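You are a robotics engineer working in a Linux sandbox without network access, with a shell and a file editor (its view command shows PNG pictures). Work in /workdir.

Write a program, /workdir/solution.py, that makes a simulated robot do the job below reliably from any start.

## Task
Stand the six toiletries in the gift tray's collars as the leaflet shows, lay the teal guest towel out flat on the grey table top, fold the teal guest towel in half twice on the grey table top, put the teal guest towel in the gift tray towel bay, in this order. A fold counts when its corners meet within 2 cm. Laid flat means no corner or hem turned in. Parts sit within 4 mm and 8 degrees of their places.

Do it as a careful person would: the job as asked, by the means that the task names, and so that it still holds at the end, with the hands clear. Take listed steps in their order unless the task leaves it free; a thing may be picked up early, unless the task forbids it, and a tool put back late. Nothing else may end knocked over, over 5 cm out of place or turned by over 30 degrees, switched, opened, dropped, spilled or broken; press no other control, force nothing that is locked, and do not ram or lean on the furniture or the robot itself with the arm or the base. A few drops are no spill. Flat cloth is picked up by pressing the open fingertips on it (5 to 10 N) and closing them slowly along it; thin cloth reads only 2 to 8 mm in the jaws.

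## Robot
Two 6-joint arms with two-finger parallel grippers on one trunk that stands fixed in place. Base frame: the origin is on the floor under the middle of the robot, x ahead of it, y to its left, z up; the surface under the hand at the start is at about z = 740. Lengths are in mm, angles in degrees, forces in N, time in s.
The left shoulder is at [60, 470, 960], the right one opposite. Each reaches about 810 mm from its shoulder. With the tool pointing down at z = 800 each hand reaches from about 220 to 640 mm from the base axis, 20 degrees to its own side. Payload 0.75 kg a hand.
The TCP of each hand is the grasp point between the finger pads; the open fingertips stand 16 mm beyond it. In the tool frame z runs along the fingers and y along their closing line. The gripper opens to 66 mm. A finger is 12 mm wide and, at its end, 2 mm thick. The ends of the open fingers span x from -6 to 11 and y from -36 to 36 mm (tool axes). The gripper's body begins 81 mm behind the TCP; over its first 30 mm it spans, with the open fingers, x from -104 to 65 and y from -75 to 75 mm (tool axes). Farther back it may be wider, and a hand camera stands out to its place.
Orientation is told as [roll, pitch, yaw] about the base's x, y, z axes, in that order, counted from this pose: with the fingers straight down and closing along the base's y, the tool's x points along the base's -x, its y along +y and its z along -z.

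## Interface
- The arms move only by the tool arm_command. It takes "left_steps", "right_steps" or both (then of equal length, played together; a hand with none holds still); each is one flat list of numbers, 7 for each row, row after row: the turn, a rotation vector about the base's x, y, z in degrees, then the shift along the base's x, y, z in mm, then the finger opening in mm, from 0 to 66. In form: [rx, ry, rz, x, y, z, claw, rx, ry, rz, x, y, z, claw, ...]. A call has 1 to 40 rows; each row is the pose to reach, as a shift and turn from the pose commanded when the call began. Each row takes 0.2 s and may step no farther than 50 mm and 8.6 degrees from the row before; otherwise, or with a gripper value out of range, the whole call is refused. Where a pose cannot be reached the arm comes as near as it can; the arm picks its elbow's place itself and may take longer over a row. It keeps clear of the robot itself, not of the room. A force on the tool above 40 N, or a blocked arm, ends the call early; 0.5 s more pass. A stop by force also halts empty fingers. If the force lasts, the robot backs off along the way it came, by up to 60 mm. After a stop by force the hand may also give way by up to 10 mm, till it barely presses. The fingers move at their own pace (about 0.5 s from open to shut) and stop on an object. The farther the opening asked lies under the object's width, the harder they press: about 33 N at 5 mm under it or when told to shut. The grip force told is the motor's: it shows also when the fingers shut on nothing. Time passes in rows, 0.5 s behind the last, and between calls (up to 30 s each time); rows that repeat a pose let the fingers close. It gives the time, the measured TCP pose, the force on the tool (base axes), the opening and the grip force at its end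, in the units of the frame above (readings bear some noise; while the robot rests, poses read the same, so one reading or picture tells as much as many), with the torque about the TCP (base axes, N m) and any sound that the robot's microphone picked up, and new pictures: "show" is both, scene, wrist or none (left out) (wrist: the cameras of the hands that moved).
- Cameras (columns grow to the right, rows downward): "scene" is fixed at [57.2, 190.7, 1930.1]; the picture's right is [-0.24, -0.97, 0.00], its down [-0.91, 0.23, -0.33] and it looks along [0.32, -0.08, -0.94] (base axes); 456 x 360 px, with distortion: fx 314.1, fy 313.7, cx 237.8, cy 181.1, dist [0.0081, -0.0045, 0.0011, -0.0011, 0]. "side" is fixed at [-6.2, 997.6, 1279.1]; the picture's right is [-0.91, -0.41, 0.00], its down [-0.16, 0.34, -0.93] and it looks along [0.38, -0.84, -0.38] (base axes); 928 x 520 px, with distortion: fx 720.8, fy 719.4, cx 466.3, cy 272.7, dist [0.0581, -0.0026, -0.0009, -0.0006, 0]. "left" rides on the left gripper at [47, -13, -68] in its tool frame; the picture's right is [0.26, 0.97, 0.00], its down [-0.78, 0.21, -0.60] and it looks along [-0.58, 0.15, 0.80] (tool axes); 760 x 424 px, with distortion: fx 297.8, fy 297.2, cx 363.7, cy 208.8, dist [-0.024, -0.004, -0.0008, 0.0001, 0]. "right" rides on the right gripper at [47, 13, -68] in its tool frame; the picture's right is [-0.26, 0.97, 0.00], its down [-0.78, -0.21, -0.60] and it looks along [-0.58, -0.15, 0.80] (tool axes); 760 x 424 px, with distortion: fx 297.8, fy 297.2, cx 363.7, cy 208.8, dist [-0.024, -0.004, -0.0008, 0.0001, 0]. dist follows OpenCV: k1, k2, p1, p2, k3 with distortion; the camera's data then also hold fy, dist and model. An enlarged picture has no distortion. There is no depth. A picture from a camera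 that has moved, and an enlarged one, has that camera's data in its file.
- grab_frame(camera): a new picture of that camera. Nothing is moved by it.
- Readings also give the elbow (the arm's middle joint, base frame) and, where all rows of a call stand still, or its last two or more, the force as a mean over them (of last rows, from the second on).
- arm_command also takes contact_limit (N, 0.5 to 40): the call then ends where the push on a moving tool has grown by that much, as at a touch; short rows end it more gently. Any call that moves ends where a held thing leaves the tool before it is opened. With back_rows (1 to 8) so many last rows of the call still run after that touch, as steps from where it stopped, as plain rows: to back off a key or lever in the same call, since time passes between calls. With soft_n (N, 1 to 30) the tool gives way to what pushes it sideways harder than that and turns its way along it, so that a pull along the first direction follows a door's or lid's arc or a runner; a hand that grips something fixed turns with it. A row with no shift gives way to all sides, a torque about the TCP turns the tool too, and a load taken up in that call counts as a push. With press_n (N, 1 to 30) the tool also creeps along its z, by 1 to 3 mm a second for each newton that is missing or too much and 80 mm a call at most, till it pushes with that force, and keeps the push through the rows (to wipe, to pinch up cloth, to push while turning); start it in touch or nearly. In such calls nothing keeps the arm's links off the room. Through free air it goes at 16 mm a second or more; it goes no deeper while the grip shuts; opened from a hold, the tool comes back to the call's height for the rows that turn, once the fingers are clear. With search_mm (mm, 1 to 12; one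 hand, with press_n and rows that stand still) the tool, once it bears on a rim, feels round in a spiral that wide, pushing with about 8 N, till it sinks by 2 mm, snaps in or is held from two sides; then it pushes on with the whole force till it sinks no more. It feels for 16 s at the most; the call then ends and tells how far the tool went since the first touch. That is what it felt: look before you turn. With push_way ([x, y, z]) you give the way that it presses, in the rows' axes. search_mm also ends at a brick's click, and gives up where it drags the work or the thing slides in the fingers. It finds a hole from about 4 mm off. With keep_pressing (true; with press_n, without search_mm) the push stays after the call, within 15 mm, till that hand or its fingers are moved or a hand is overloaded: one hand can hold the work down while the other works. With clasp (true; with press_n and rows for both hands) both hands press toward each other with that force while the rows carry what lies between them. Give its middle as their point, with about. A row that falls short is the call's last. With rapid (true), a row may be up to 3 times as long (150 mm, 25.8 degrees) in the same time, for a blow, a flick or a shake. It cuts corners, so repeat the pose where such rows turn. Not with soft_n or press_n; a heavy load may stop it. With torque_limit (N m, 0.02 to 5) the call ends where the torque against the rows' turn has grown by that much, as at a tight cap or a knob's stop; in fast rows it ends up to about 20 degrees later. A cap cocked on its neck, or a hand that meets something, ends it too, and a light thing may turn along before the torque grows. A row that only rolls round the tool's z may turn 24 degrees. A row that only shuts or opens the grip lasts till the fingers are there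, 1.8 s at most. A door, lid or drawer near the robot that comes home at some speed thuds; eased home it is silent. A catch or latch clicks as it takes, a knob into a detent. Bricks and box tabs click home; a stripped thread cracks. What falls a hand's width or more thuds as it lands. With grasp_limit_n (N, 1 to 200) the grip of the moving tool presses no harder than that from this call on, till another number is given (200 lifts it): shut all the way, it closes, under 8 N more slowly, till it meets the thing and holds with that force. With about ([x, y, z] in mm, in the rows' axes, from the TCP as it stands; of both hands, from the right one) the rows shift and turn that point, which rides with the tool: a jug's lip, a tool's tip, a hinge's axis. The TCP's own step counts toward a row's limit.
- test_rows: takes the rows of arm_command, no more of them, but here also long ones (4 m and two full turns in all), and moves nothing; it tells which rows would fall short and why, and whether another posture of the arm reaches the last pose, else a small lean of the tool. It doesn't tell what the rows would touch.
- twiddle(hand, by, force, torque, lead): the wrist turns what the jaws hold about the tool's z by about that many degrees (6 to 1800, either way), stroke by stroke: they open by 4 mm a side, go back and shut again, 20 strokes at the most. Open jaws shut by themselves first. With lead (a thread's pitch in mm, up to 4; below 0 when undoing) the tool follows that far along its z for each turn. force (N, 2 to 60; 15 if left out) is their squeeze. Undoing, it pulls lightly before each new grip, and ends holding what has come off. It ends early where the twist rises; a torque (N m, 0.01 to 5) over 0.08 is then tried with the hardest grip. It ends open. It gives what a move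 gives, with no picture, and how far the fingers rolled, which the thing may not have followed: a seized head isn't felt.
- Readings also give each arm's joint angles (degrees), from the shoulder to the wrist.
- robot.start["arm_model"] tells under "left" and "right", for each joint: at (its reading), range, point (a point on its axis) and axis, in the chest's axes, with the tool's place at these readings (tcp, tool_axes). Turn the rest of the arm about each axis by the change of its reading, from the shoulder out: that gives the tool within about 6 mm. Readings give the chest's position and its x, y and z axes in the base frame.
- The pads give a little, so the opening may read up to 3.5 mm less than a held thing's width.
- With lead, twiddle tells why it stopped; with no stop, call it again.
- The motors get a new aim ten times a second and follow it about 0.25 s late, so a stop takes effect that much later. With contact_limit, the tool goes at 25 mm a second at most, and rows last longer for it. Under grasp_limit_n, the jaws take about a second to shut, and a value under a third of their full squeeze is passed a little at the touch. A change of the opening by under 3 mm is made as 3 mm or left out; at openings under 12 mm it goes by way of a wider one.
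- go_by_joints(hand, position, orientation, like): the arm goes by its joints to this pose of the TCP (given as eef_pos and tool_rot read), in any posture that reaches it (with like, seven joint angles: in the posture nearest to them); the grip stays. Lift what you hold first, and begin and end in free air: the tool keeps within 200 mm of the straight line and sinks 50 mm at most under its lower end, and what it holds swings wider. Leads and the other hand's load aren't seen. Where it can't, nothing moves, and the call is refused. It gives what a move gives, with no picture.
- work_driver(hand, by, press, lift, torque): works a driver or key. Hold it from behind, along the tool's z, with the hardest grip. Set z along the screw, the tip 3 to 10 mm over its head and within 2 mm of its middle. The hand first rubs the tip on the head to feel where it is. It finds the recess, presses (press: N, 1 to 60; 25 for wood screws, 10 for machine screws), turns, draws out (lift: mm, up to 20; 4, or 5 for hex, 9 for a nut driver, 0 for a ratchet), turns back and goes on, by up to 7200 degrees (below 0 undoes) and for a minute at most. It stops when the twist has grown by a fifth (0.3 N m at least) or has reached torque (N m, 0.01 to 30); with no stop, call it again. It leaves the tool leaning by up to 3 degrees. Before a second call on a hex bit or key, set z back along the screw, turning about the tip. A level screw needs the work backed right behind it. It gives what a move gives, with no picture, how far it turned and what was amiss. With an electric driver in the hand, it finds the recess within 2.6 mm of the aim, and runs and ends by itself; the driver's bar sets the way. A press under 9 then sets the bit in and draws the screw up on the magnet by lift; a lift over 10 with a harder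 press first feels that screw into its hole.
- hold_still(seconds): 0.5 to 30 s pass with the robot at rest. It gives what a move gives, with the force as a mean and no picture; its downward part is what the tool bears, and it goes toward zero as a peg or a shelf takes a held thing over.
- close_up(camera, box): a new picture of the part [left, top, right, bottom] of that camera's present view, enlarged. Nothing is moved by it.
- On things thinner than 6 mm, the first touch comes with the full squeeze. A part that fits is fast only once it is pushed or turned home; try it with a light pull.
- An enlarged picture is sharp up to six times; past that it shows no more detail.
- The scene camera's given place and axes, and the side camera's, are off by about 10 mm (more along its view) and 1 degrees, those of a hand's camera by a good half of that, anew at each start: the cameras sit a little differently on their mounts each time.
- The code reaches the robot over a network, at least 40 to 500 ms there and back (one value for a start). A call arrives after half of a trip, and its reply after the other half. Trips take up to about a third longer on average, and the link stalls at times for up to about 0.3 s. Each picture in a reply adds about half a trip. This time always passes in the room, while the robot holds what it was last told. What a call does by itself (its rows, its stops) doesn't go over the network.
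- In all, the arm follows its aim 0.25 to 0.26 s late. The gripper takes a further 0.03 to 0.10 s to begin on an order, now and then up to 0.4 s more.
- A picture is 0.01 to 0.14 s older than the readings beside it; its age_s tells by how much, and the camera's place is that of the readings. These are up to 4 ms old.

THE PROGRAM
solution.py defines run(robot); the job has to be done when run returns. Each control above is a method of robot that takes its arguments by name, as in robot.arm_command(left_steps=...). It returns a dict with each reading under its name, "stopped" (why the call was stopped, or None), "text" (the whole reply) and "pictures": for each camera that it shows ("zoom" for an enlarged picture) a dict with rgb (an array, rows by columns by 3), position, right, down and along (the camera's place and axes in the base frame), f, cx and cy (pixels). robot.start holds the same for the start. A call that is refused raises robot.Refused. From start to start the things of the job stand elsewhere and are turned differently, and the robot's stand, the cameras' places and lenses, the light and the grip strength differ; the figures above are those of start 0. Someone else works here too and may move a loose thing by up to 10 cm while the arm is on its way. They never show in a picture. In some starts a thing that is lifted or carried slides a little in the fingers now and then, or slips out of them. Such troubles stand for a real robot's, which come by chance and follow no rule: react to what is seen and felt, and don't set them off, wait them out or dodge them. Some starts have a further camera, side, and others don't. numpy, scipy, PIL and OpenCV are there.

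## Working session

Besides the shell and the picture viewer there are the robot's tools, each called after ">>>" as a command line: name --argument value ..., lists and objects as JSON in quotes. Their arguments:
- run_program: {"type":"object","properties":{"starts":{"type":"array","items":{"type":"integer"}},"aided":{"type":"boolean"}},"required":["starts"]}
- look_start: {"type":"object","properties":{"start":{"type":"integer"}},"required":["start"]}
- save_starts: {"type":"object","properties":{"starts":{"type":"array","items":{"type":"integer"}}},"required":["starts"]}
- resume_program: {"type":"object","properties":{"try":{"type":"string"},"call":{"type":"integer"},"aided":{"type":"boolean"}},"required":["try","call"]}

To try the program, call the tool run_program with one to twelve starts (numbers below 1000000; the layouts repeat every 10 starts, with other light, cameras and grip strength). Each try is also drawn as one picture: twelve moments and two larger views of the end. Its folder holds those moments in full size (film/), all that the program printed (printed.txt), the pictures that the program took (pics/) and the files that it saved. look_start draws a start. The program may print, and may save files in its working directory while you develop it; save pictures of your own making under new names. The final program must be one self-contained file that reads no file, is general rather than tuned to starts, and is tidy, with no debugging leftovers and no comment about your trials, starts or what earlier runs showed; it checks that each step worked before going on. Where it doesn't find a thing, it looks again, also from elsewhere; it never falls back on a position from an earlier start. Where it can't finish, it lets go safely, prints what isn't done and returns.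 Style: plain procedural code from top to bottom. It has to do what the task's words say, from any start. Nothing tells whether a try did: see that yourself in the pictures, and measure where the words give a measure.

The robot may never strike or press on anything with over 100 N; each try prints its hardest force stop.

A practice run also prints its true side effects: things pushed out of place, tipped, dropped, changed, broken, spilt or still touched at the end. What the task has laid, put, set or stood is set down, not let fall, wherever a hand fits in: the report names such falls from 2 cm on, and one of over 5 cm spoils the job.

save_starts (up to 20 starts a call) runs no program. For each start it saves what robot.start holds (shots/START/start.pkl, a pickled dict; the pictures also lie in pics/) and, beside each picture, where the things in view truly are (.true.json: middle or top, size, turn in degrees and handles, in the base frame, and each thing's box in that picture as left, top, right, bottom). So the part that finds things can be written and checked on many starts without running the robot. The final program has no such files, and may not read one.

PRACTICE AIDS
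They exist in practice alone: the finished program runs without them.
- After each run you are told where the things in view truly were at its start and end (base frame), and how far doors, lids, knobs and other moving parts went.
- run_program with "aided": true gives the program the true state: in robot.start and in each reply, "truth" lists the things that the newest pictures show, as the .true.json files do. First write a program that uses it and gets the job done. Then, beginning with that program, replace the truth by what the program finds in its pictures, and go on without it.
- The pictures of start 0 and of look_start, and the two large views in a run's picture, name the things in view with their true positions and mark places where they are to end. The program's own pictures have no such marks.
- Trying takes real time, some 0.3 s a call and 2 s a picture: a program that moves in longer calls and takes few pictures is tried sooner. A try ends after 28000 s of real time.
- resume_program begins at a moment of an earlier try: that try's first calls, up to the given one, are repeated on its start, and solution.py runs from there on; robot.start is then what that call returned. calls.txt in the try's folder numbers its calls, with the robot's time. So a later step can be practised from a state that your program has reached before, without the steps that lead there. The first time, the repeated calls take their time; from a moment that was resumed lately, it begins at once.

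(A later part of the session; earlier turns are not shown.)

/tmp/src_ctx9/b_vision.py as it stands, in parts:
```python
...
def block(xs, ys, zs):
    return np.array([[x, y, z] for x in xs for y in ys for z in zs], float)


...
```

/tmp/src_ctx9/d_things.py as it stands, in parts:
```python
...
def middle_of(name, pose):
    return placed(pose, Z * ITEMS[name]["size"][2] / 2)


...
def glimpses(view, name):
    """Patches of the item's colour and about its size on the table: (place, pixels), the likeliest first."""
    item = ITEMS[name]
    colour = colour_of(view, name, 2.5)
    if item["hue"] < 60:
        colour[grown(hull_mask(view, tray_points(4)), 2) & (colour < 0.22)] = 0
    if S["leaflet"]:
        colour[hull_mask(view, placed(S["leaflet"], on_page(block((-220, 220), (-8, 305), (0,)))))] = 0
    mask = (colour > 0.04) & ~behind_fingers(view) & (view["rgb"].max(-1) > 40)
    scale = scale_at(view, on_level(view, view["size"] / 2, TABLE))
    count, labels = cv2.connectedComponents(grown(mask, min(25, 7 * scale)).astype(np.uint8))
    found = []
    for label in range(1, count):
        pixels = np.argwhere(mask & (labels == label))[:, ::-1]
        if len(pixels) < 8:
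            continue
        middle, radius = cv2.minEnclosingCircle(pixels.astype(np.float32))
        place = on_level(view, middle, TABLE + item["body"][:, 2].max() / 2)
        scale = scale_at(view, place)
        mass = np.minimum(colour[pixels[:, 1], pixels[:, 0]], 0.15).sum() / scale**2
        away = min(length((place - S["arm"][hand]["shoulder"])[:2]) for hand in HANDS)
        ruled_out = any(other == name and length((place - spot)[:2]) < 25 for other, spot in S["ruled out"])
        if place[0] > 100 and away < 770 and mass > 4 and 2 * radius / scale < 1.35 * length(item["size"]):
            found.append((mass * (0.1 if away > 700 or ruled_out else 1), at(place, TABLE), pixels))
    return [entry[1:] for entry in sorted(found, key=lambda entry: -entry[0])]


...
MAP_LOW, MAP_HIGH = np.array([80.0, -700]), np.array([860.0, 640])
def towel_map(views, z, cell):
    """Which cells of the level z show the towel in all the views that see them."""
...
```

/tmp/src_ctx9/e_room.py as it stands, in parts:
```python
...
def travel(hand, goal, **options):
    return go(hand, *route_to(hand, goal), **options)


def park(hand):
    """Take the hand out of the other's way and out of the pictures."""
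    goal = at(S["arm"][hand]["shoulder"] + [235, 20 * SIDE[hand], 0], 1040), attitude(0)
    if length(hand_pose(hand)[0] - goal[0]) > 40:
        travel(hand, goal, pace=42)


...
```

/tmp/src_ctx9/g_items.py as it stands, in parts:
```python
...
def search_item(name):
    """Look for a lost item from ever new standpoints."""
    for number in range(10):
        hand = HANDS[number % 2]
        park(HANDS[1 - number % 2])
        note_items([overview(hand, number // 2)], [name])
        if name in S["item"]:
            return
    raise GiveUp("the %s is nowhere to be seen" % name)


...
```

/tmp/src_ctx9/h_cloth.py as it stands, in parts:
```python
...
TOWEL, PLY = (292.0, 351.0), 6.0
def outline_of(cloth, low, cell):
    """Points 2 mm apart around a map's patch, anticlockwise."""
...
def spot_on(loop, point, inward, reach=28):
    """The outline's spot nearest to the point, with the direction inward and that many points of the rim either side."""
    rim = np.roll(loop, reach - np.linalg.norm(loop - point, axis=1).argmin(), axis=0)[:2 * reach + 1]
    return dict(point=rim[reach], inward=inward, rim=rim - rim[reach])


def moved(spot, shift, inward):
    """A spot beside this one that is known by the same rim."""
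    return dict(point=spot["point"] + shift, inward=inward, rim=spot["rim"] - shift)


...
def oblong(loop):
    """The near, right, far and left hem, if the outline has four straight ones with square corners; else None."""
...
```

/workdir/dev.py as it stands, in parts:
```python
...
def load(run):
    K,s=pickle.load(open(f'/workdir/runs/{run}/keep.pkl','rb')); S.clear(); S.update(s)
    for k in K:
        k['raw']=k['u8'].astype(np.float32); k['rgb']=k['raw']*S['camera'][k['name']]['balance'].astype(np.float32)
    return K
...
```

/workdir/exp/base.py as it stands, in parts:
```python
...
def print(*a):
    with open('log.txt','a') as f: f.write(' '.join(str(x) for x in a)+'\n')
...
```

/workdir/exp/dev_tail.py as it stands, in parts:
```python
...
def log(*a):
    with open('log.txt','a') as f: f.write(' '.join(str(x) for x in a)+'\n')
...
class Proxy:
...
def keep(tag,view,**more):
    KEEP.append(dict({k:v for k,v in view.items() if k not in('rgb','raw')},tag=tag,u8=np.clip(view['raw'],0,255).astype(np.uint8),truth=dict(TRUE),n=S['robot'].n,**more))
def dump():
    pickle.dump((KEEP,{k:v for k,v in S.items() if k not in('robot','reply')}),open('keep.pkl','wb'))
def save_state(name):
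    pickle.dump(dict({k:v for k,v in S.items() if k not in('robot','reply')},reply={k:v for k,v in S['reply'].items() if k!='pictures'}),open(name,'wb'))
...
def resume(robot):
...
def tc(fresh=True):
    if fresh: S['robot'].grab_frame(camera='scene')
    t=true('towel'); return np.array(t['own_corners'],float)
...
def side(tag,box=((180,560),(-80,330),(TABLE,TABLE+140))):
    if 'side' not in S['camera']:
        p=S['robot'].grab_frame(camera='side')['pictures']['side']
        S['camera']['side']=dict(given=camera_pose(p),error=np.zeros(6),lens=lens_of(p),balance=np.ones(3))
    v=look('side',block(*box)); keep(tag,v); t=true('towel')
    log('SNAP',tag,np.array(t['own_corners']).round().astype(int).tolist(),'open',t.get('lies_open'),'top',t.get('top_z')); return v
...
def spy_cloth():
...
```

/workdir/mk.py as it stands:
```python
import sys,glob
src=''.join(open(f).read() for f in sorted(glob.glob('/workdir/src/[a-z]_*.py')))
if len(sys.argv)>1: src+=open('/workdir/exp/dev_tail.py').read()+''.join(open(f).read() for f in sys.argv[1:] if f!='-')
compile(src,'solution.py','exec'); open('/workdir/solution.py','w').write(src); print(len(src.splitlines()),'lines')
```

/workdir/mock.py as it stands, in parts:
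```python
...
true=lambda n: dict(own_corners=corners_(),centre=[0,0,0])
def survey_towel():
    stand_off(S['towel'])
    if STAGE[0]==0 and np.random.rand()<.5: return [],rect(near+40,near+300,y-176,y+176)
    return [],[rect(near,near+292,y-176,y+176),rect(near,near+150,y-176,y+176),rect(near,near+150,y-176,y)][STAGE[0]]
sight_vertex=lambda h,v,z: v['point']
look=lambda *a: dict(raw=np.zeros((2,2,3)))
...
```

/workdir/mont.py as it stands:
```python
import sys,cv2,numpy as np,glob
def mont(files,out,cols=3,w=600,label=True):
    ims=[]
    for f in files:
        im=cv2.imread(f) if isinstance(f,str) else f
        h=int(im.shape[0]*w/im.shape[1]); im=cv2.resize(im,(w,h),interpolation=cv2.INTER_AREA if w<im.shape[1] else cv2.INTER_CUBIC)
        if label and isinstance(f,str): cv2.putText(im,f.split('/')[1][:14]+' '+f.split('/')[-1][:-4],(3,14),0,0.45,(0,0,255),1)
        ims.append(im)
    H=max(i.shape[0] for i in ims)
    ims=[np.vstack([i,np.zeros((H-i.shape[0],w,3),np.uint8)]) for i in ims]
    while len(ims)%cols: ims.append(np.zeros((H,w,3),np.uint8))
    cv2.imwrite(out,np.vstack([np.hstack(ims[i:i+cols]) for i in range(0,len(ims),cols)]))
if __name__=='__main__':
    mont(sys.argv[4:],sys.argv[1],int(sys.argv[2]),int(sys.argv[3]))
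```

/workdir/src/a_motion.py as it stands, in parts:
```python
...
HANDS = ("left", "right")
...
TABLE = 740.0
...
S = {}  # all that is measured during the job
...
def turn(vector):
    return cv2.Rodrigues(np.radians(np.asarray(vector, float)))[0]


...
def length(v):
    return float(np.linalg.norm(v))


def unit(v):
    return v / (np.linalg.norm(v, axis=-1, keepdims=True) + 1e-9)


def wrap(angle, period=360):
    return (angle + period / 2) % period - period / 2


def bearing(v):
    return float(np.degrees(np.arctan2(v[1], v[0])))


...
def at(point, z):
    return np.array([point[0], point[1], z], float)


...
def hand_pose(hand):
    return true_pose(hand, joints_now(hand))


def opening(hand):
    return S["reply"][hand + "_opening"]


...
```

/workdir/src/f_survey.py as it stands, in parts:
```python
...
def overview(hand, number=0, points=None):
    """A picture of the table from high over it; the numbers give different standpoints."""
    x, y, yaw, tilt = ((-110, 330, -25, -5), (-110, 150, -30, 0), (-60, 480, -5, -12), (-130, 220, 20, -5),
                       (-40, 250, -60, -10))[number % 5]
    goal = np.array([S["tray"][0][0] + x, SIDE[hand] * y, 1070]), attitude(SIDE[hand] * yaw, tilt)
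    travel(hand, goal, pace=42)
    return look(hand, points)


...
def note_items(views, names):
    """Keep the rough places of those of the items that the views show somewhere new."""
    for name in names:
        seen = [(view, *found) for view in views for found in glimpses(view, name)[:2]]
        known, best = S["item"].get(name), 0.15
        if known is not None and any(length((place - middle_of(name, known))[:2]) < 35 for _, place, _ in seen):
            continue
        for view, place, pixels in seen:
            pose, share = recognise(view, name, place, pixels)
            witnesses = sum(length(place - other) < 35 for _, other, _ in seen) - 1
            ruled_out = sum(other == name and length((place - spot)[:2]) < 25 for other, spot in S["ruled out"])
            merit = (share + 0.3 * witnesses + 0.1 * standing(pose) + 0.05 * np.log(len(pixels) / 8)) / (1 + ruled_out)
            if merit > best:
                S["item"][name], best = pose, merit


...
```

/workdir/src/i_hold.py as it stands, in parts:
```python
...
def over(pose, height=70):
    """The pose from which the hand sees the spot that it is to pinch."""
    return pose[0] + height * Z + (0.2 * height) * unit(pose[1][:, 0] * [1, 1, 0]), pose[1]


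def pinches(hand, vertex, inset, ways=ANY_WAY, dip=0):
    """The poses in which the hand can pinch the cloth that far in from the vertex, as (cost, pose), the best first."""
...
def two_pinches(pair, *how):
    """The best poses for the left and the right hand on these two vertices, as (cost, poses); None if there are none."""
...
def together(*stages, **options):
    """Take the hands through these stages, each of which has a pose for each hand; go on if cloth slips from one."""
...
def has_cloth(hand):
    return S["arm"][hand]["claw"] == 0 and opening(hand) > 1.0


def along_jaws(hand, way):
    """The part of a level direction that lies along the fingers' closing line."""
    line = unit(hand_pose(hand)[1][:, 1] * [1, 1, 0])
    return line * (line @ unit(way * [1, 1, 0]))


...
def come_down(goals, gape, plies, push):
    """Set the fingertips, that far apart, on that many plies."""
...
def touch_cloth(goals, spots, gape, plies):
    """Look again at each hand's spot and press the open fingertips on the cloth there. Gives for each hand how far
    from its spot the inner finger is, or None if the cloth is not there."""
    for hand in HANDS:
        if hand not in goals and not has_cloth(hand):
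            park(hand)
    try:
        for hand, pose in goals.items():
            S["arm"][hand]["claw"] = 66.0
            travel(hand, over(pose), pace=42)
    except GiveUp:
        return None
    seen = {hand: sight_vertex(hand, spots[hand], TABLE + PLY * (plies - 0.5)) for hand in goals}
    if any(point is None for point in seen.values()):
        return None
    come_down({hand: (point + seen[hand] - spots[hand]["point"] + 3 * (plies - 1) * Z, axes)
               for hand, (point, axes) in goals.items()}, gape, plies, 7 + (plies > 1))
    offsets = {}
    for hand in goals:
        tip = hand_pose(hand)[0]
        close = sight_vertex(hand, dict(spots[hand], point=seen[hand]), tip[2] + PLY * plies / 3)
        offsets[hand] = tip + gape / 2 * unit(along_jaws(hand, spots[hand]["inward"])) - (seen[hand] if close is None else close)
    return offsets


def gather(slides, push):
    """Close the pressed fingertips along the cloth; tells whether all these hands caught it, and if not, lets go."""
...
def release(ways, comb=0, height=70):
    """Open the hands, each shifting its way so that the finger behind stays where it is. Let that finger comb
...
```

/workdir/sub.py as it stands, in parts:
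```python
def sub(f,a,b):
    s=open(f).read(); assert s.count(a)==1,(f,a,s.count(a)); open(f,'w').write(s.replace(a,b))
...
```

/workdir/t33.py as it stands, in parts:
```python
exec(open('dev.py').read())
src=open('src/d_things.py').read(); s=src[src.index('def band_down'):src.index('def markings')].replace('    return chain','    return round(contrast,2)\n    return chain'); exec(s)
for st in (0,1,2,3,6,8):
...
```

View /workdir/v/a.png

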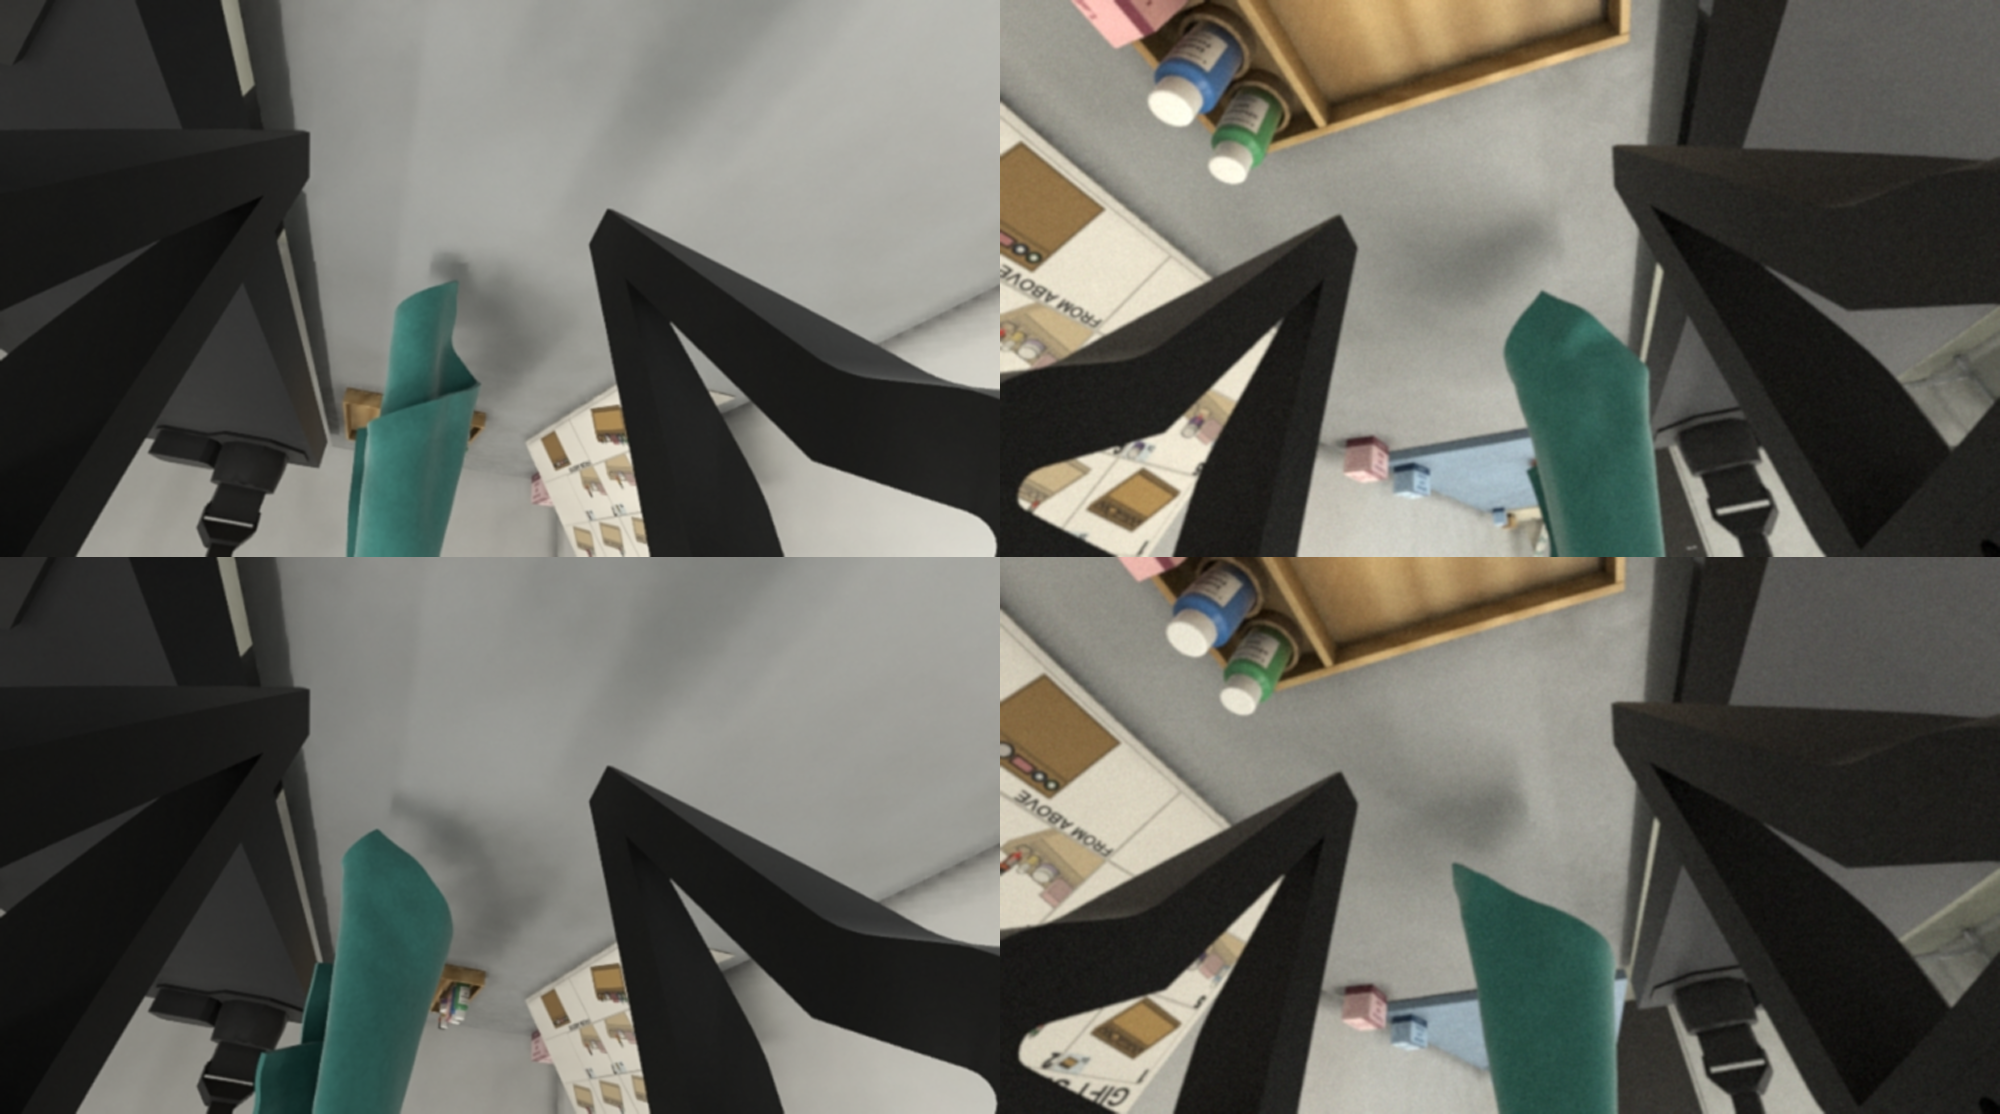

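```bash
cd /workdir; cat sub.py; cp -r src /tmp/src_ctx10; cat > /tmp/ed.py <<'EOF'
from sub import *
sub('src/d_things.py','''        away = min(length((place - S["arm"][hand]["shoulder"])[:2]) for hand in HANDS)
        ruled_out = any(other == name and length((place - spot)[:2]) < 25 for other, spot in S["ruled out"])
        if place[0] > 100 and away < 770 and mass > 4 and 2 * radius / scale < 1.35 * length(item["size"]):
''','''        away = min(length((place - S["arm"][hand]["shoulder"])[:2]) for hand in HANDS)
        ruled_out = any(other == name and length((place - spot)[:2]) < 25 for other, spot in S["ruled out"])
        whole = pixels.min() > 1 and (view["size"] - pixels).min() > 2 and 2 * radius / scale < 1.35 * length(item["size"])
        if place[0] > 100 and abs(place[1]) < 680 and away < 770 and mass > 4 and whole:
''')
sub('src/f_survey.py','''        if known is not None and any(length((place - middle_of(name, known))[:2]) < 35 for _, place, _ in seen):
            continue
''','''        if known is not None:
            gaps = [length((place - middle_of(name, known))[:2]) for _, place, _ in seen]
            seen = [entry for entry, gap in zip(seen, gaps) if min(gaps) > 35 and gap < 160]
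''')
sub('src/f_survey.py','''    travel(hand, goal, pace=42)
    return look(hand, points)
''','''    S["arm"][hand]["claw"] = 66.0
    travel(hand, goal, pace=42)
    return look(hand, points)
''')
sub('src/g_items.py','''    for number in range(10):
        hand = HANDS[number % 2]
        park(HANDS[1 - number % 2])
        note_items([overview(hand, number // 2)], [name])
''','''    first = 2 * len(S["ruled out"])
    for number in range(first, first + 10):
        park(HANDS[1 - number % 2])
        note_items([overview(HANDS[number % 2], number // 2)], [name])
''')
EOF
PYTHONPATH=. python3 /tmp/ed.py; cat counter; grep -n "counter" exp/*.py | head -3; cat mock.py
```

```text
def sub(f,a,b):
    s=open(f).read(); assert s.count(a)==1,(f,a,s.count(a)); open(f,'w').write(s.replace(a,b))
def cut(f,a,z,b):
    s=open(f).read(); i=s.index(a); j=s.index(z,i+1) if z else len(s); open(f,'w').write(s[:i]+b+s[j:])
2exp/w10.py:2:    n=int(open('/workdir/counter').read()); open('/workdir/counter','w').write(str(n+1)); return dict(SETS[n%len(SETS)])
exp/w11.py:2:    n=int(open('/workdir/counter').read()); open('/workdir/counter','w').write(str(n+1)); return dict(SETS[n%len(SETS)])
"""Kinematic stand-in for the robot: arms follow their rows exactly, the towel is a rectangle."""
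import sys,os,pickle,numpy as np
run=sys.argv[1]; os.makedirs('/tmp/mock',exist_ok=True)
exec(open('/workdir/solution.py').read())
run_=sys.argv[1]
S.update(pickle.load(open(f'/workdir/runs/{run_}/state.pkl','rb'))); os.chdir('/tmp/mock'); open('log.txt','w')
S['heap']=np.empty((0,3)); S['held']={}
class Mock:
    Refused=type('Refused',(Exception,),{}); start={}
    def __init__(s):
        s.r=dict(S['reply'],stopped=None,text=''); s.cmd={}
        for h in HANDS:
            roll,pitch,yaw=s.r[h+'_tool_rot']; s.cmd[h]=np.array(s.r[h+'_eef_pos']),attitude(yaw,-pitch,roll); S['arm'][h]['lag']=np.zeros(6)
    def arm_command(s,**a):
        n={len(a[h+'_steps']) for h in HANDS if h+'_steps' in a}; assert len(n)==1 and 7<=min(n)<=280,n
        import json; json.dumps(a)
        for h in HANDS:
            if h+'_steps' in a:
                R=np.array(a[h+'_steps']).reshape(-1,7); D=np.diff(np.r_[np.zeros((1,7)),R],axis=0)
                assert np.linalg.norm(D[:,3:6],axis=1).max()<50 and np.linalg.norm(D[:,:3],axis=1).max()<9 and R[:,6].min()>=0 and R[:,6].max()<=66,R
                s.cmd[h]=p,ax=nudged(s.cmd[h],R[-1,:6]); M=ax@np.diag([-1.,1,-1])
                s.r[h+'_eef_pos']=p.tolist(); s.r[h+'_tool_rot']=np.degrees([np.arctan2(M[2,1],M[2,2]),-np.arcsin(M[2,0]),np.arctan2(M[1,0],M[0,0])]).tolist()
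                if R[-1,6]>0: s.r[h+'_opening']=R[-1,6]
                elif 'press_n' in a and R[0,6]>0: s.r[h+'_opening']=float(np.random.choice([4,7]))
                elif s.r[h+'_opening']>10: s.r[h+'_opening']=0.0
        s.r['time']+=1; return dict(s.r)
    def grab_frame(s,**a): return {}
FRICTION_LAG*=0
robot=S['robot']=Proxy(Mock()); choose_place(); y,near=S['place']; S['dice']=np.random.default_rng(0); S['laid']=0
def rect(x0,x1,y0,y1):
    m=np.zeros((400,700),bool); m[int((x0-80)/2):int((x1-80)/2),int((y0+700)/2):int((y1+700)/2)]=True; return outline_of(m,MAP_LOW,2.0)
STAGE=[0]
def corners_():
    a,b=[near,y+176,743],[near,y-176,743]
    return [[a,b,[near+292,y-176,743],[near+292,y+176,743]],[a,b,np.add(b,5),np.add(a,5)],[np.add(b,9),b,np.add(b,5),np.add(b,-5)]][max(STAGE[0],0)]
true=lambda n: dict(own_corners=corners_(),centre=[0,0,0])
def survey_towel():
    stand_off(S['towel'])
    if STAGE[0]==0 and np.random.rand()<.5: return [],rect(near+40,near+300,y-176,y+176)
    return [],[rect(near,near+292,y-176,y+176),rect(near,near+150,y-176,y+176),rect(near,near+150,y-176,y)][STAGE[0]]
sight_vertex=lambda h,v,z: v['point']
look=lambda *a: dict(raw=np.zeros((2,2,3)))
follow_tray=lambda *a: True
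fo=fold_over
def fold_over(*a):
    r=fo(*a); STAGE[0]+=1; return r
exec(sys.argv[2])
print('calls',robot.n)
```

```bash
cd /workdir; ls runs/052_start11/pics/000* runs/051_start5/pics/000* runs/051_start1/pics/000* runs/052_start16/pics/000* | grep png; ls runs/052_start11/state_404.pkl runs/051_start5/state_444.pkl runs/051_start1/state_419.pkl; cat exp/w11.py | head -40; grep -A3 "MARK  404" runs/052_start11/log.txt | cut -c1-150; grep -B4 "MARK  404" runs/052_start11/log.txt | cut -c1-150
```

```text
runs/051_start1/pics/000_left.png
runs/051_start1/pics/000_right.png
runs/051_start1/pics/000_scene.png
runs/051_start1/pics/000_side.png
runs/051_start5/pics/000_left.png
runs/051_start5/pics/000_right.png
runs/051_start5/pics/000_scene.png
runs/051_start5/pics/000_side.png
runs/052_start11/pics/000_left.png
runs/052_start11/pics/000_right.png
runs/052_start11/pics/000_scene.png
runs/052_start11/pics/000_side.png
runs/052_start16/pics/000_left.png
runs/052_start16/pics/000_right.png
runs/052_start16/pics/000_scene.png
runs/052_start16/pics/000_side.png
runs/051_start1/state_419.pkl
runs/051_start5/state_444.pkl
runs/052_start11/state_404.pkl
def next_args():
    n=int(open('/workdir/counter').read()); open('/workdir/counter','w').write(str(n+1)); return dict(SETS[n%len(SETS)])
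def body(robot):
    A=next_args(); log('===== bay',A); G=globals(); sw=sweep
    loop=survey_towel()[1]; KEEP.clear(); n=[0]
    def sweep_(p,**o):
        sw(p,**o); n[0]+=1
        if n[0] in (3,4): keep('l',look('left',block((230,430),(-600,-320),(740,1000 if n[0]==3 else 800)))); log('   at',hand_pose('right')[0].round(),tc().round().astype(int).tolist())
    G['sweep']=sweep_
    pk=park
    def park_(h):
        if h=='left': travel('left',pose_to_see('left',S['tray'][0]+120*Z-35*X,attitude(-90,35),850),pace=42)
        else: pk(h)
    G['park']=park_
    r=put_in_bay(loop,**A); log('BAY',r,tc().round().astype(int).tolist())
    travel('right',pose_to_see('right',S['tray'][0]-35*X,attitude(0,-20),300),pace=40); keep('bay',look('right',tray_points()))
MARK  404
RES0 77 494 0.99 [[237, 315, 745], [218, -32, 745], [508, -51, 743], [530, 304, 744]]
#405 t=641 real=1206 move<travel<view_corners l n=15 [221.9 371.8 785.6] F=[2.1 0.5 3.2] o=0.0 g=25.4    
#406 t=644 real=1210 move<travel<view_corners r n=15 [223.3 -95.9 787. ] F=[1.7 1.4 3.9] o=0.0 g=22.9    
#402 t=636 real=1199 move<travel<stand_off r n=16 [ 328.2 -142.1 1134.5] F=[ -8.8  -9.2 -10.4] o=65.5 g=0.0    
#403 grab_frame left look<look_<survey_towel<survey_<survey_
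#404 grab_frame right look<look_<survey_towel<survey_<survey_
SHOW  [[530, 304, 744], [237, 315, 745], [218, -32, 745], [508, -51, 743]] open 0.99 top 754.0 hems [(289, 5), (357, 7), (292, 3), (350, 3)]
MARK  404
```

```bash
cd /workdir; cat > exp/hf.py <<'EOF'
def midway(loop, hem, shift=0.0):
    point = (hem["ends"][0]["point"] + hem["ends"][1]["point"]) / 2
    spot = spot_on(loop, point, hem["inward"], int(hem["length"] / 4) + 20)
    return moved(spot, ((point - spot["point"]) @ hem["along"]) * hem["along"] + shift, hem["inward"])

SQUARE = block((0, 180), (0,), np.arange(-35, 43, 7))

def CC(): return tc(False)[S['order']]
def spreads():
    C=tc(False)[:,:2]; d=np.linalg.norm(C[:,None]-C,axis=2); return d
def rel(): C=CC()[:,:2]; return [spreads().max().round(),C[2]-C[1],C[3]-C[1],C[0]-C[1]]
def note(tag,pic=None):
    if pic and PICS: side(tag,pic)
    else: tc()
    C=CC(); log('   ST',tag,[(h[0],hand_pose(h)[0].round().tolist(),opening(h)) for h in HANDS],C.round().astype(int).tolist(),'top',true('towel')['top_z'])
PICS=True
def crease_hold(spots, inset):
    options=[two_pinches(dict(zip(HANDS,pair)),inset,SQUARE) for pair in (spots,spots[::-1])]
    options=[(o[0],o[1],dict(zip(HANDS,pair))) for o,pair in zip(options,(spots,spots[::-1])) if o]
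    return min(options,key=lambda o:o[0])[1:] if options else None

def take_crease(poses, spots, gape, plies, push, high):
    for hand in HANDS:
        if hand not in poses: park(hand)
    for hand, pose in poses.items():
        S["arm"][hand]["claw"] = 66.0
        travel(hand, over(pose, high), pace=42)
    seen = {hand: sight_vertex(hand, spots[hand], TABLE + PLY * (plies - 0.5)) for hand in poses}
    if any(p is None for p in seen.values()): log('unseen'); seen={h:spots[h]['point'] if p is None else p for h,p in seen.items()}
    goals={hand: (point + seen[hand] - spots[hand]["point"] + 3 * (plies - 1) * Z, axes) for hand, (point, axes) in poses.items()}
    come_down(goals, gape, plies, push)
    log('   goals',[(h[0],g[0].round(1).tolist(),hand_pose(h)[0].round(1).tolist()) for h,g in goals.items()])
    note('down')
    return gather({hand: 0 * X for hand in poses}, push)

def drape(hands, reach, crease, way, plies, drag=45, taut=6, box=None):
    """Lift the cloth by its crease and draw it down along way, so that the crease ends at the point."""
    starts = {hand: hand_pose(hand) for hand in hands}
    middle = np.mean([p for p, _ in starts.values()], axis=0)
    line = starts[hands[0]][1][:, 1] if len(hands) == 1 else np.cross(Z, starts['left'][0] - starts['right'][0])
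    spin = wrap(bearing(way) - bearing(line), 180)
    def stage(point, share=1.0):
        spun = turn(Z * spin * share)
        return {h: (point + spun @ (p - middle + taut / 2 * unit(p - middle)), spun @ axes) for h, (p, axes) in starts.items()}
    start = crease - (reach + drag) * way
    together(stage(middle + 40 * Z, 0), stage(at(middle, TABLE + reach + 35), 0), stage(at(start, TABLE + reach + 35)), pace=18, rest=6)
    note('hangs',box)
    if not all(has_cloth(h) for h in hands): return False
    together(stage(at(start, TABLE + reach + 8)), stage(at(start + 45 * way, TABLE + reach - 28)),
             stage(at(start + (reach + 5) * way, TABLE + 34 + 6 * plies)), stage(at(crease, TABLE + 8 + 2 * PLY * plies)), pace=16)
    note('laid',box)
    release({hand: unit(along_jaws(hand, way)) for hand in hands})
    note('free',box)
    S['towel']=crease-reach/2*way
    return True
BOX=((200,540),(-80,330),(TABLE,TABLE+200))
def hang1(loop,hems,A):
    spots=[midway(loop,h,A.get('d1',0)*X) for h in (hems[3],hems[1])]
    hold=crease_hold(spots,A.get('inset1',18)); g=A.get('gape1',40.0)
    log('   hold',[(h[0],p[0][:2].round().tolist(),round(bearing(-p[1][:,0])),round(np.degrees(np.arccos(-p[1][2,2])))) for h,p in hold[0].items()])
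    if not take_crease(*hold,g,1,7,150): log('RES1 missed'); return False
    note('pinched',BOX); o=[opening(h) for h in HANDS]
    if not drape(HANDS,146-g/2,np.array([A.get('near',295)+146-g/2,100,TABLE]),X,1,A.get('drag1',45),A.get('taut1',6),BOX): log('RES1 slipped'); return False
    C=CC()[:,:2]; log('RES1',A,o,C[3]-C[0],C[2]-C[1]); return True
def hang2(loop,hems,A):
    g=A.get('gape2',60.0); spots=[midway(loop,h,A.get('d2',0)*Y) for h in (hems[0],hems[2])]
    if A.get('single'):
        mid=(spots[0]['point']+spots[1]['point'])/2+A.get('sx',0)*X; spot=spots[0]; inset=(mid-spot['point'])@spot['inward']
        hold=dict(right=pinches('right',spot,inset,SQUARE)[0][1]),dict(right=spot)
    else: hold=crease_hold(spots,A.get('inset2',18))
    log('   hold',[(h[0],p[0][:2].round().tolist(),round(bearing(-p[1][:,0])),round(np.degrees(np.arccos(-p[1][2,2])))) for h,p in hold[0].items()])
    before=rel()
    if not take_crease(*hold,g,2,A.get('push2',10),180): log('RES2 missed'); return False
    note('pinched',BOX); o=[opening(h) for h in hold[0]]
    if not drape(tuple(hold[0]),175-g/2,np.array([365,160,TABLE]),Y,2,A.get('drag2',45),A.get('taut2',4),BOX): log('RES2 slipped'); return False
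    log('RES2',A,o,*rel()); return True
EOF
cat > exp/w12.py <<'EOF'
SETS=[dict()]
def next_args():
    n=int(open('/workdir/counter').read()); open('/workdir/counter','w').write(str(n+1)); return dict(SETS[n%len(SETS)])
def body(robot):
    A=next_args(); spy_cloth()
    views=[look(h) for h in HANDS]; loop=outline_of(towel_map(views,TABLE+PLY/2,2.0),MAP_LOW,2.0); hems=oblong(loop); C=tc()
    S['order']=[np.linalg.norm(C-h['ends'][0]['point'],axis=1).argmin() for h in hems]
    if not hang1(loop,hems,A): return
    loop=survey_towel()[1]; hems=oblong(loop)
    if not hems: log('no oblong'); return
    if hang2(loop,hems,A): survey_towel()
def run(robot):
    robot=Proxy(robot); resume(robot)
    try: body(robot)
    except Exception: log(traceback.format_exc()); print('failed')
    log('END',robot.n); dump(); save_state('state.pkl')
EOF
echo -n 0 > counter; python3 mk.py exp/hf.py exp/w12.py; python3 mock.py 052_start11 "
PICS=False; S['order']=[0,1,2,3]; true=lambda n: dict(own_corners=corners_(),top_z=0)
loop=rect(225,517,-40,311); hang1(loop,oblong(loop),{}); stand_off(S['towel'])
loop=rect(295,445,-75,276); hang2(loop,oblong(loop),{}); stand_off(S['towel'])
hang2(loop,oblong(loop),dict(single=1))"; cut -c1-200 /tmp/mock/log.txt | grep -v grab
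```

```text
2437 lines
   hold [('l', [369.0, 290.0], -90, 0), ('r', [369.0, -22.0], 90, 7)]
#1 t=1653 real=2 move<travel<take_crease l n=26 [369. 320. 896.] F=[-0.5  0.9 -6.5] o=66.0 g=0.2    
#2 t=1654 real=2 move<travel<take_crease r n=5 [369. -52. 896.] F=[-0.2 -0.6 -5.9] o=66.0 g=0.0    
#3 t=1655 real=2 move<together<come_down<take_crease l n=9 [369. 290. 762.] F=[-0.5  0.9 -6.5] o=40.0 g=0.2 r n=9 [369. -22. 762.] F=[-0.2 -0.6 -5.9] o=40.0 g=0.0    
#4 t=1656 real=2 move<together<come_down<take_crease l n=3 [369. 290. 746.] F=[-0.5  0.9 -6.5] o=40.0 g=0.2 r n=3 [369. -22. 746.] F=[-0.2 -0.6 -5.9] o=40.0 g=0.0    
#5 t=1657 real=2 press<come_down<take_crease<hang1 l n=5 [369. 290. 746.] F=[-0.5  0.9 -6.5] o=40.0 g=0.2 r n=5 [369. -22. 746.] F=[-0.2 -0.6 -5.9] o=40.0 g=0.0 {'press_n': 7, 'push_way': [0, 0, -1]} 
   goals [('l', [369.0, 290.0, 746.0], [369.0, 290.0, 746.0]), ('r', [369.0, -22.0, 746.0], [369.0, -22.0, 746.0])]
   ST down [('l', [369.0, 290.0, 746.0], np.float64(40.0)), ('r', [369.0, -22.0, 746.0], np.float64(40.0))] [[237, 321, 743], [237, -31, 743], [529, -31, 743], [529, 321, 743]] top 0
#7 t=1658 real=2 press<gather<take_crease<hang1 l n=10 [369. 290. 746.] F=[-0.5  0.9 -6.5] o=4.0 g=0.2 r n=10 [369. -22. 746.] F=[-0.2 -0.6 -5.9] o=7.0 g=0.0 {'press_n': 7, 'push_way': [0, 0, -1]}   
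#8 t=1659 real=2 set_claws<gather<take_crease<hang1 l n=2 [369. 290. 746.] F=[-0.5  0.9 -6.5] o=4.0 g=0.2 r n=2 [369. -22. 746.] F=[-0.2 -0.6 -5.9] o=7.0 g=0.0    
   ST pinched [('l', [369.0, 290.0, 746.0], 4.0), ('r', [369.0, -22.0, 746.0], 7.0)] [[237, 321, 743], [237, -31, 743], [529, -31, 743], [529, 321, 743]] top 0
#10 t=1660 real=2 move<together<drape<hang1 l n=23 [250. 259. 901.] F=[-0.5  0.9 -6.5] o=4.0 g=0.2 r n=23 [250. -59. 901.] F=[-0.2 -0.6 -5.9] o=7.0 g=0.0    
   ST hangs [('l', [250.0, 259.0, 901.0], 4.0), ('r', [250.0, -59.0, 901.0], 7.0)] [[237, 321, 743], [237, -31, 743], [529, -31, 743], [529, 321, 743]] top 0
#12 t=1661 real=2 move<together<drape<hang1 l n=16 [421. 259. 760.] F=[-0.5  0.9 -6.5] o=4.0 g=0.2 r n=16 [421. -59. 760.] F=[-0.2 -0.6 -5.9] o=7.0 g=0.0    
   ST laid [('l', [421.0, 259.0, 760.0], 4.0), ('r', [421.0, -59.0, 760.0], 7.0)] [[237, 321, 743], [237, -31, 743], [529, -31, 743], [529, 321, 743]] top 0
#14 t=1662 real=2 move<together<release<drape l n=4 [439.  259.  762.8] F=[-0.5  0.9 -6.5] o=42.0 g=0.2 r n=4 [439.  -59.  762.8] F=[-0.2 -0.6 -5.9] o=42.0 g=0.0    
#15 t=1663 real=2 move<together<release<drape l n=5 [439.  259.  832.8] F=[-0.5  0.9 -6.5] o=42.0 g=0.2 r n=5 [439.  -59.  832.8] F=[-0.2 -0.6 -5.9] o=42.0 g=0.0    
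   ST free [('l', [439.0, 259.0, 833.0], np.float64(42.0)), ('r', [439.0, -59.0, 833.0], np.float64(42.0))] [[237, 321, 743], [237, -31, 743], [529, -31, 743], [529, 321, 743]] top 0
RES1 {} [4.0, 7.0] [292.   0.] [292.   0.]
#17 t=1664 real=2 move<stand_off<<module><<module> l n=2 [439. 259. 880.] F=[-0.5  0.9 -6.5] o=66.0 g=0.2 r n=2 [439. -59. 880.] F=[-0.2 -0.6 -5.9] o=66.0 g=0.0    
#18 t=1665 real=2 move<travel<stand_off l n=8 [ 298.  390. 1130.] F=[-0.5  0.9 -6.5] o=66.0 g=0.2    
#19 t=1666 real=2 move<travel<stand_off r n=8 [ 298. -190. 1130.] F=[-0.2 -0.6 -5.9] o=66.0 g=0.0    Traceback (most recent call last):
  File "/workdir/mock.py", line 47, in <module>
    exec(sys.argv[2])
    ~~~~^^^^^^^^^^^^^
  File "<string>", line 4, in <module>
  File "<string>", line 2416, in hang2
TypeError: 'NoneType' object is not subscriptable
```

```bash
cd /workdir; for r in 052_start11 051_start5; do python3 mock.py $r "
park('left'); park('right')
for nr in (295,320):
  loop=rect(nr,nr+150,-75,276); hems=oblong(loop); spots=[midway(loop,h) for h in (hems[0],hems[2])]
  for sp in (spots,spots[::-1]):
    A=pinches('left',sp[0],16,SQUARE); B=pinches('right',sp[1],16,SQUARE); out=[]
    d=lambda p: (round(bearing(-p[1][:,0])),round(np.degrees(np.arcsin(p[1][0,2]))))
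    for a in A:
        for b in B:
            g=hands_apart(dict(left=a[1],right=b[1]))
            if g>20: out.append((round(a[0]+b[0],1),round(g),d(a[1]),d(b[1])))
    print(nr,sp[0]['point'],len(A),len(B),sorted(out)[:5])
"; done
```

```text
295 [294.  99. 740.] 18 0 []
295 [442.  99. 740.] 18 0 []
320 [320.  99. 740.] 20 0 []
320 [468.  99. 740.] 17 0 []
calls 2
295 [294.  99. 740.] 18 0 []
295 [442.  99. 740.] 16 0 []
320 [320.  99. 740.] 19 0 []
320 [468.  99. 740.] 14 0 []
calls 2
```

```bash
cd /workdir; sed -i "s/hold=dict(right=pinches('right',spot,inset,SQUARE)\[0\]\[1\]),dict(right=spot)/park('right'); hold=dict(left=pinches('left',spot,inset,SQUARE)[0][1]),dict(left=spot)/" exp/hf.py; sed -i "s/^SETS=.*/SETS=[dict(single=1)]/" exp/w12.py; python3 mk.py exp/hf.py exp/w12.py; python3 mock.py 052_start11 "
PICS=False; S['order']=[0,1,2,3]; true=lambda n: dict(own_corners=corners_(),top_z=0)
loop=rect(295,445,-75,276); stand_off(S['towel'])
hang2(loop,oblong(loop),dict(single=1))"; cut -c1-200 /tmp/mock/log.txt | grep -v grab | tail -12
```

```text
2437 lines
calls 19
   ST down [('l', [368.0, 99.0, 749.0], np.float64(60.0)), ('r', [295.0, -490.0, 1040.0], np.float64(66.0))] [[237, 321, 743], [237, -31, 743], [529, -31, 743], [529, 321, 743]] top 0
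#10 t=1661 real=2 press<gather<take_crease<hang2 l n=10 [368.  99. 749.] F=[-0.5  0.9 -6.5] o=4.0 g=0.2 {'press_n': 10, 'push_way': [0, 0, -1]}   
#11 t=1662 real=2 set_claws<gather<take_crease<hang2 l n=2 [368.  99. 749.] F=[-0.5  0.9 -6.5] o=4.0 g=0.2    
   ST pinched [('l', [368.0, 99.0, 749.0], 4.0), ('r', [295.0, -490.0, 1040.0], np.float64(66.0))] [[237, 321, 743], [237, -31, 743], [529, -31, 743], [529, 321, 743]] top 0
#13 t=1663 real=2 move<together<drape<hang2 l n=25 [358.8 -19.9 916.4] F=[-0.5  0.9 -6.5] o=4.0 g=0.2    
   ST hangs [('l', [359.0, -20.0, 916.0], 4.0), ('r', [295.0, -490.0, 1040.0], np.float64(66.0))] [[237, 321, 743], [237, -31, 743], [529, -31, 743], [529, 321, 743]] top 0
#15 t=1664 real=2 move<together<drape<hang2 l n=17 [365. 160. 772.] F=[-0.5  0.9 -6.5] o=4.0 g=0.2    
   ST laid [('l', [365.0, 160.0, 772.0], 4.0), ('r', [295.0, -490.0, 1040.0], np.float64(66.0))] [[237, 321, 743], [237, -31, 743], [529, -31, 743], [529, 321, 743]] top 0
#17 t=1665 real=2 move<together<release<drape l n=4 [365.  178.  774.8] F=[-0.5  0.9 -6.5] o=42.0 g=0.2    
#18 t=1666 real=2 move<together<release<drape l n=5 [365.  178.  844.8] F=[-0.5  0.9 -6.5] o=42.0 g=0.2    
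   ST free [('l', [365.0, 178.0, 845.0], np.float64(42.0)), ('r', [295.0, -490.0, 1040.0], np.float64(66.0))] [[237, 321, 743], [237, -31, 743], [529, -31, 743], [529, 321, 743]] top 0
RES2 {'single': 1} [4.0] 457.0 [292.   0.] [292. 352.] [  0. 352.]
```

>>> resume_program --try "052_start11" --call 404 --aided true

```text
start 11: the program ran to its end; ended at 721 s after 50 calls; force stops 0; side effects: none; picture: runs/053_start11/film.png
truly, at the start (base frame, mm): small shower gel bottle middle [383.0, 390.0, 783.0], turned 75.0 degrees; small bath foam bottle middle [301.0, 250.0, 783.0], turned -65.0 degrees; rose soap carton middle [551.0, 297.0, 775.0], turned 161.0 degrees; body butter jar middle [328.0, 551.0, 760.0], turned -42.0 degrees; lip balm stick middle [395.0, 243.0, 773.0], turned -49.0 degrees; bath oil vial middle [421.0, 338.0, 772.0], turned -77.0 degrees; teal guest towel middle [494.0, 59.0, 763.0], its own corners [[453.0, 135.0, 743.0], [442.0, 30.0, 743.0], [499.0, -85.0, 743.0], [501.0, 133.0, 751.0]], 22% lying open; grey table top top [578.0, 50.0, 740.0], turned 90.0 degrees; gift tray towel bay top [378.0, -260.0, 746.0], turned 90.0 degrees; gift tray middle [413.0, -260.0, 755.0], turned -90.0 degrees; gift set leaflet middle [715.0, -3.0, 873.0], turned -100.0 degrees
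truly, at the end (base frame, mm): small shower gel bottle middle [515.0, -148.0, 789.0], turned 121.0 degrees; small bath foam bottle middle [515.0, -188.0, 789.0], turned 10.0 degrees; rose soap carton middle [516.0, -242.0, 781.0], turned 90.0 degrees; body butter jar middle [515.0, -301.0, 766.0], turned -133.0 degrees; lip balm stick middle [516.0, -344.0, 779.0], turned -47.0 degrees; bath oil vial middle [515.0, -375.0, 778.0], turned -62.0 degrees; teal guest towel middle [361.0, 113.0, 752.0], its own corners [[291.0, 32.0, 743.0], [288.0, 51.0, 743.0], [267.0, 34.0, 756.0], [292.0, 27.0, 748.0]], 27% lying open; grey table top top [578.0, 50.0, 740.0], turned 90.0 degrees; gift tray towel bay top [378.0, -260.0, 746.0], turned 90.0 degrees; gift tray middle [413.0, -260.0, 755.0], turned -90.0 degrees
```

```bash
cd /workdir; grep "ST \|RES\|goals\|hold\|sight \|SHOW\|Trace" runs/053_start11/log.txt | sed 's/np.float64//g' | cut -c1-220; cat > kv.py <<'EOF'
import sys,re,pickle,numpy as np,cv2
from mont import mont
ims=[]
for run in sys.argv[3].split(','):
    K,s=pickle.load(open(f'runs/{run}/keep.pkl','rb'))
    for k in K:
        if 'u8' in k and re.search(sys.argv[4],k['tag']):
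            im=np.ascontiguousarray(k['u8'][...,::-1]); cv2.putText(im,f"{run[:3]} {k['tag']} {k['n']}",(5,28),0,.9,(0,255,255),2); ims.append(im)
mont(ims[int(sys.argv[5]):int(sys.argv[6])] if len(sys.argv)>5 else ims,'v/a.png',int(sys.argv[1]),int(sys.argv[2])); print(len(ims))
EOF
python3 kv.py 4 500 053_start11 .
```

```text
   hold [('l', [379.0, 290.0], -92, 0), ('r', [361.0, -24.0], 86, 7)]
   sight left [379.4 308.  740. ] -> [379.7 307.2 740. ] true [237. 315. 745.]
   sight right [359.7 -42.  740. ] -> [358.  -41.4 740. ] true [218. -32. 745.]
   goals [('l', [378.9, 289.2, 746.0], [376.9, 288.9, 741.3]), ('r', [359.2, -23.5, 746.0], [359.0, -21.9, 744.7])]
   ST down [('l', [377.0, 289.0, 741.0], 39.8), ('r', [359.0, -22.0, 745.0], 39.6)] [[237, 315, 745], [218, -32, 745], [508, -51, 743], [530, 304, 744]] top 754.0
   ST pinched [('l', [378.0, 288.0, 741.0], 5.2), ('r', [361.0, -21.0, 745.0], 3.8)] [[257, 318, 745], [231, -37, 745], [494, -51, 743], [517, 305, 743]] top 757.0
   ST hangs [('l', [247.0, 259.0, 893.0], 5.0), ('r', [247.0, -62.0, 889.0], 3.6)] [[242, 278, 760], [234, -77, 753], [255, -74, 755], [257, 281, 759]] top 906.0
   ST laid [('l', [417.0, 257.0, 754.0], 5.0), ('r', [415.0, -60.0, 761.0], 3.8)] [[291, 274, 751], [290, -81, 751], [305, -79, 744], [301, 277, 743]] top 772.0
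   ST free [('l', [436.0, 257.0, 822.0], 41.9), ('r', [435.0, -59.0, 827.0], 42.3)] [[291, 274, 751], [289, -81, 751], [304, -79, 744], [301, 277, 743]] top 769.0
RES1 {'single': 1} [5.2, 3.8] [10.  3.] [15.  2.]
SHOW  [[301, 277, 743], [291, 274, 751], [289, -81, 751], [304, -79, 744]] open 0.5 top 769.0 hems [(149, 6), (348, 6), (154, 6), (358, 3)]
   hold [('l', [358.0, 98.0], 0, 0)]
   sight left [284.   97.8 740. ] -> [280.4  95.9 740. ] true [291. 274. 751.]
   goals [('l', [354.4, 95.7, 749.0], [356.5, 92.6, 744.0])]
   ST down [('l', [357.0, 93.0, 744.0], 59.8), ('r', [292.0, -492.0, 1040.0], 66.0)] [[291, 270, 751], [289, -81, 751], [304, -79, 744], [301, 274, 743]] top 769.0
   ST pinched [('l', [359.0, 89.0, 744.0], 7.9), ('r', [292.0, -492.0, 1040.0], 66.0)] [[287, 238, 751], [285, -59, 751], [299, -58, 745], [297, 242, 743]] top 789.0
   ST hangs [('l', [358.0, -23.0, 899.0], 7.9), ('r', [292.0, -492.0, 1040.0], 66.0)] [[285, 4, 760], [269, -59, 765], [289, -39, 752], [285, -16, 749]] top 932.0
   ST laid [('l', [362.0, 163.0, 777.0], 7.9), ('r', [292.0, -492.0, 1039.0], 66.0)] [[288, 51, 743], [267, 34, 755], [292, 27, 748], [291, 32, 743]] top 813.0
   ST free [('l', [365.0, 181.0, 850.0], 41.7), ('r', [292.0, -492.0, 1039.0], 66.0)] [[288, 51, 743], [267, 34, 756], [292, 27, 748], [291, 32, 743]] top 773.0
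RES2 {'single': 1} [7.9] 27.0 [25. -7.] [24. -2.] [21. 17.]
SHOW  [[291, 32, 743], [288, 51, 743], [267, 34, 756], [292, 27, 748]] open 0.27 top 773.0 hems [(159, 6), (163, 3), (151, 5), (174, 1)]
8
```

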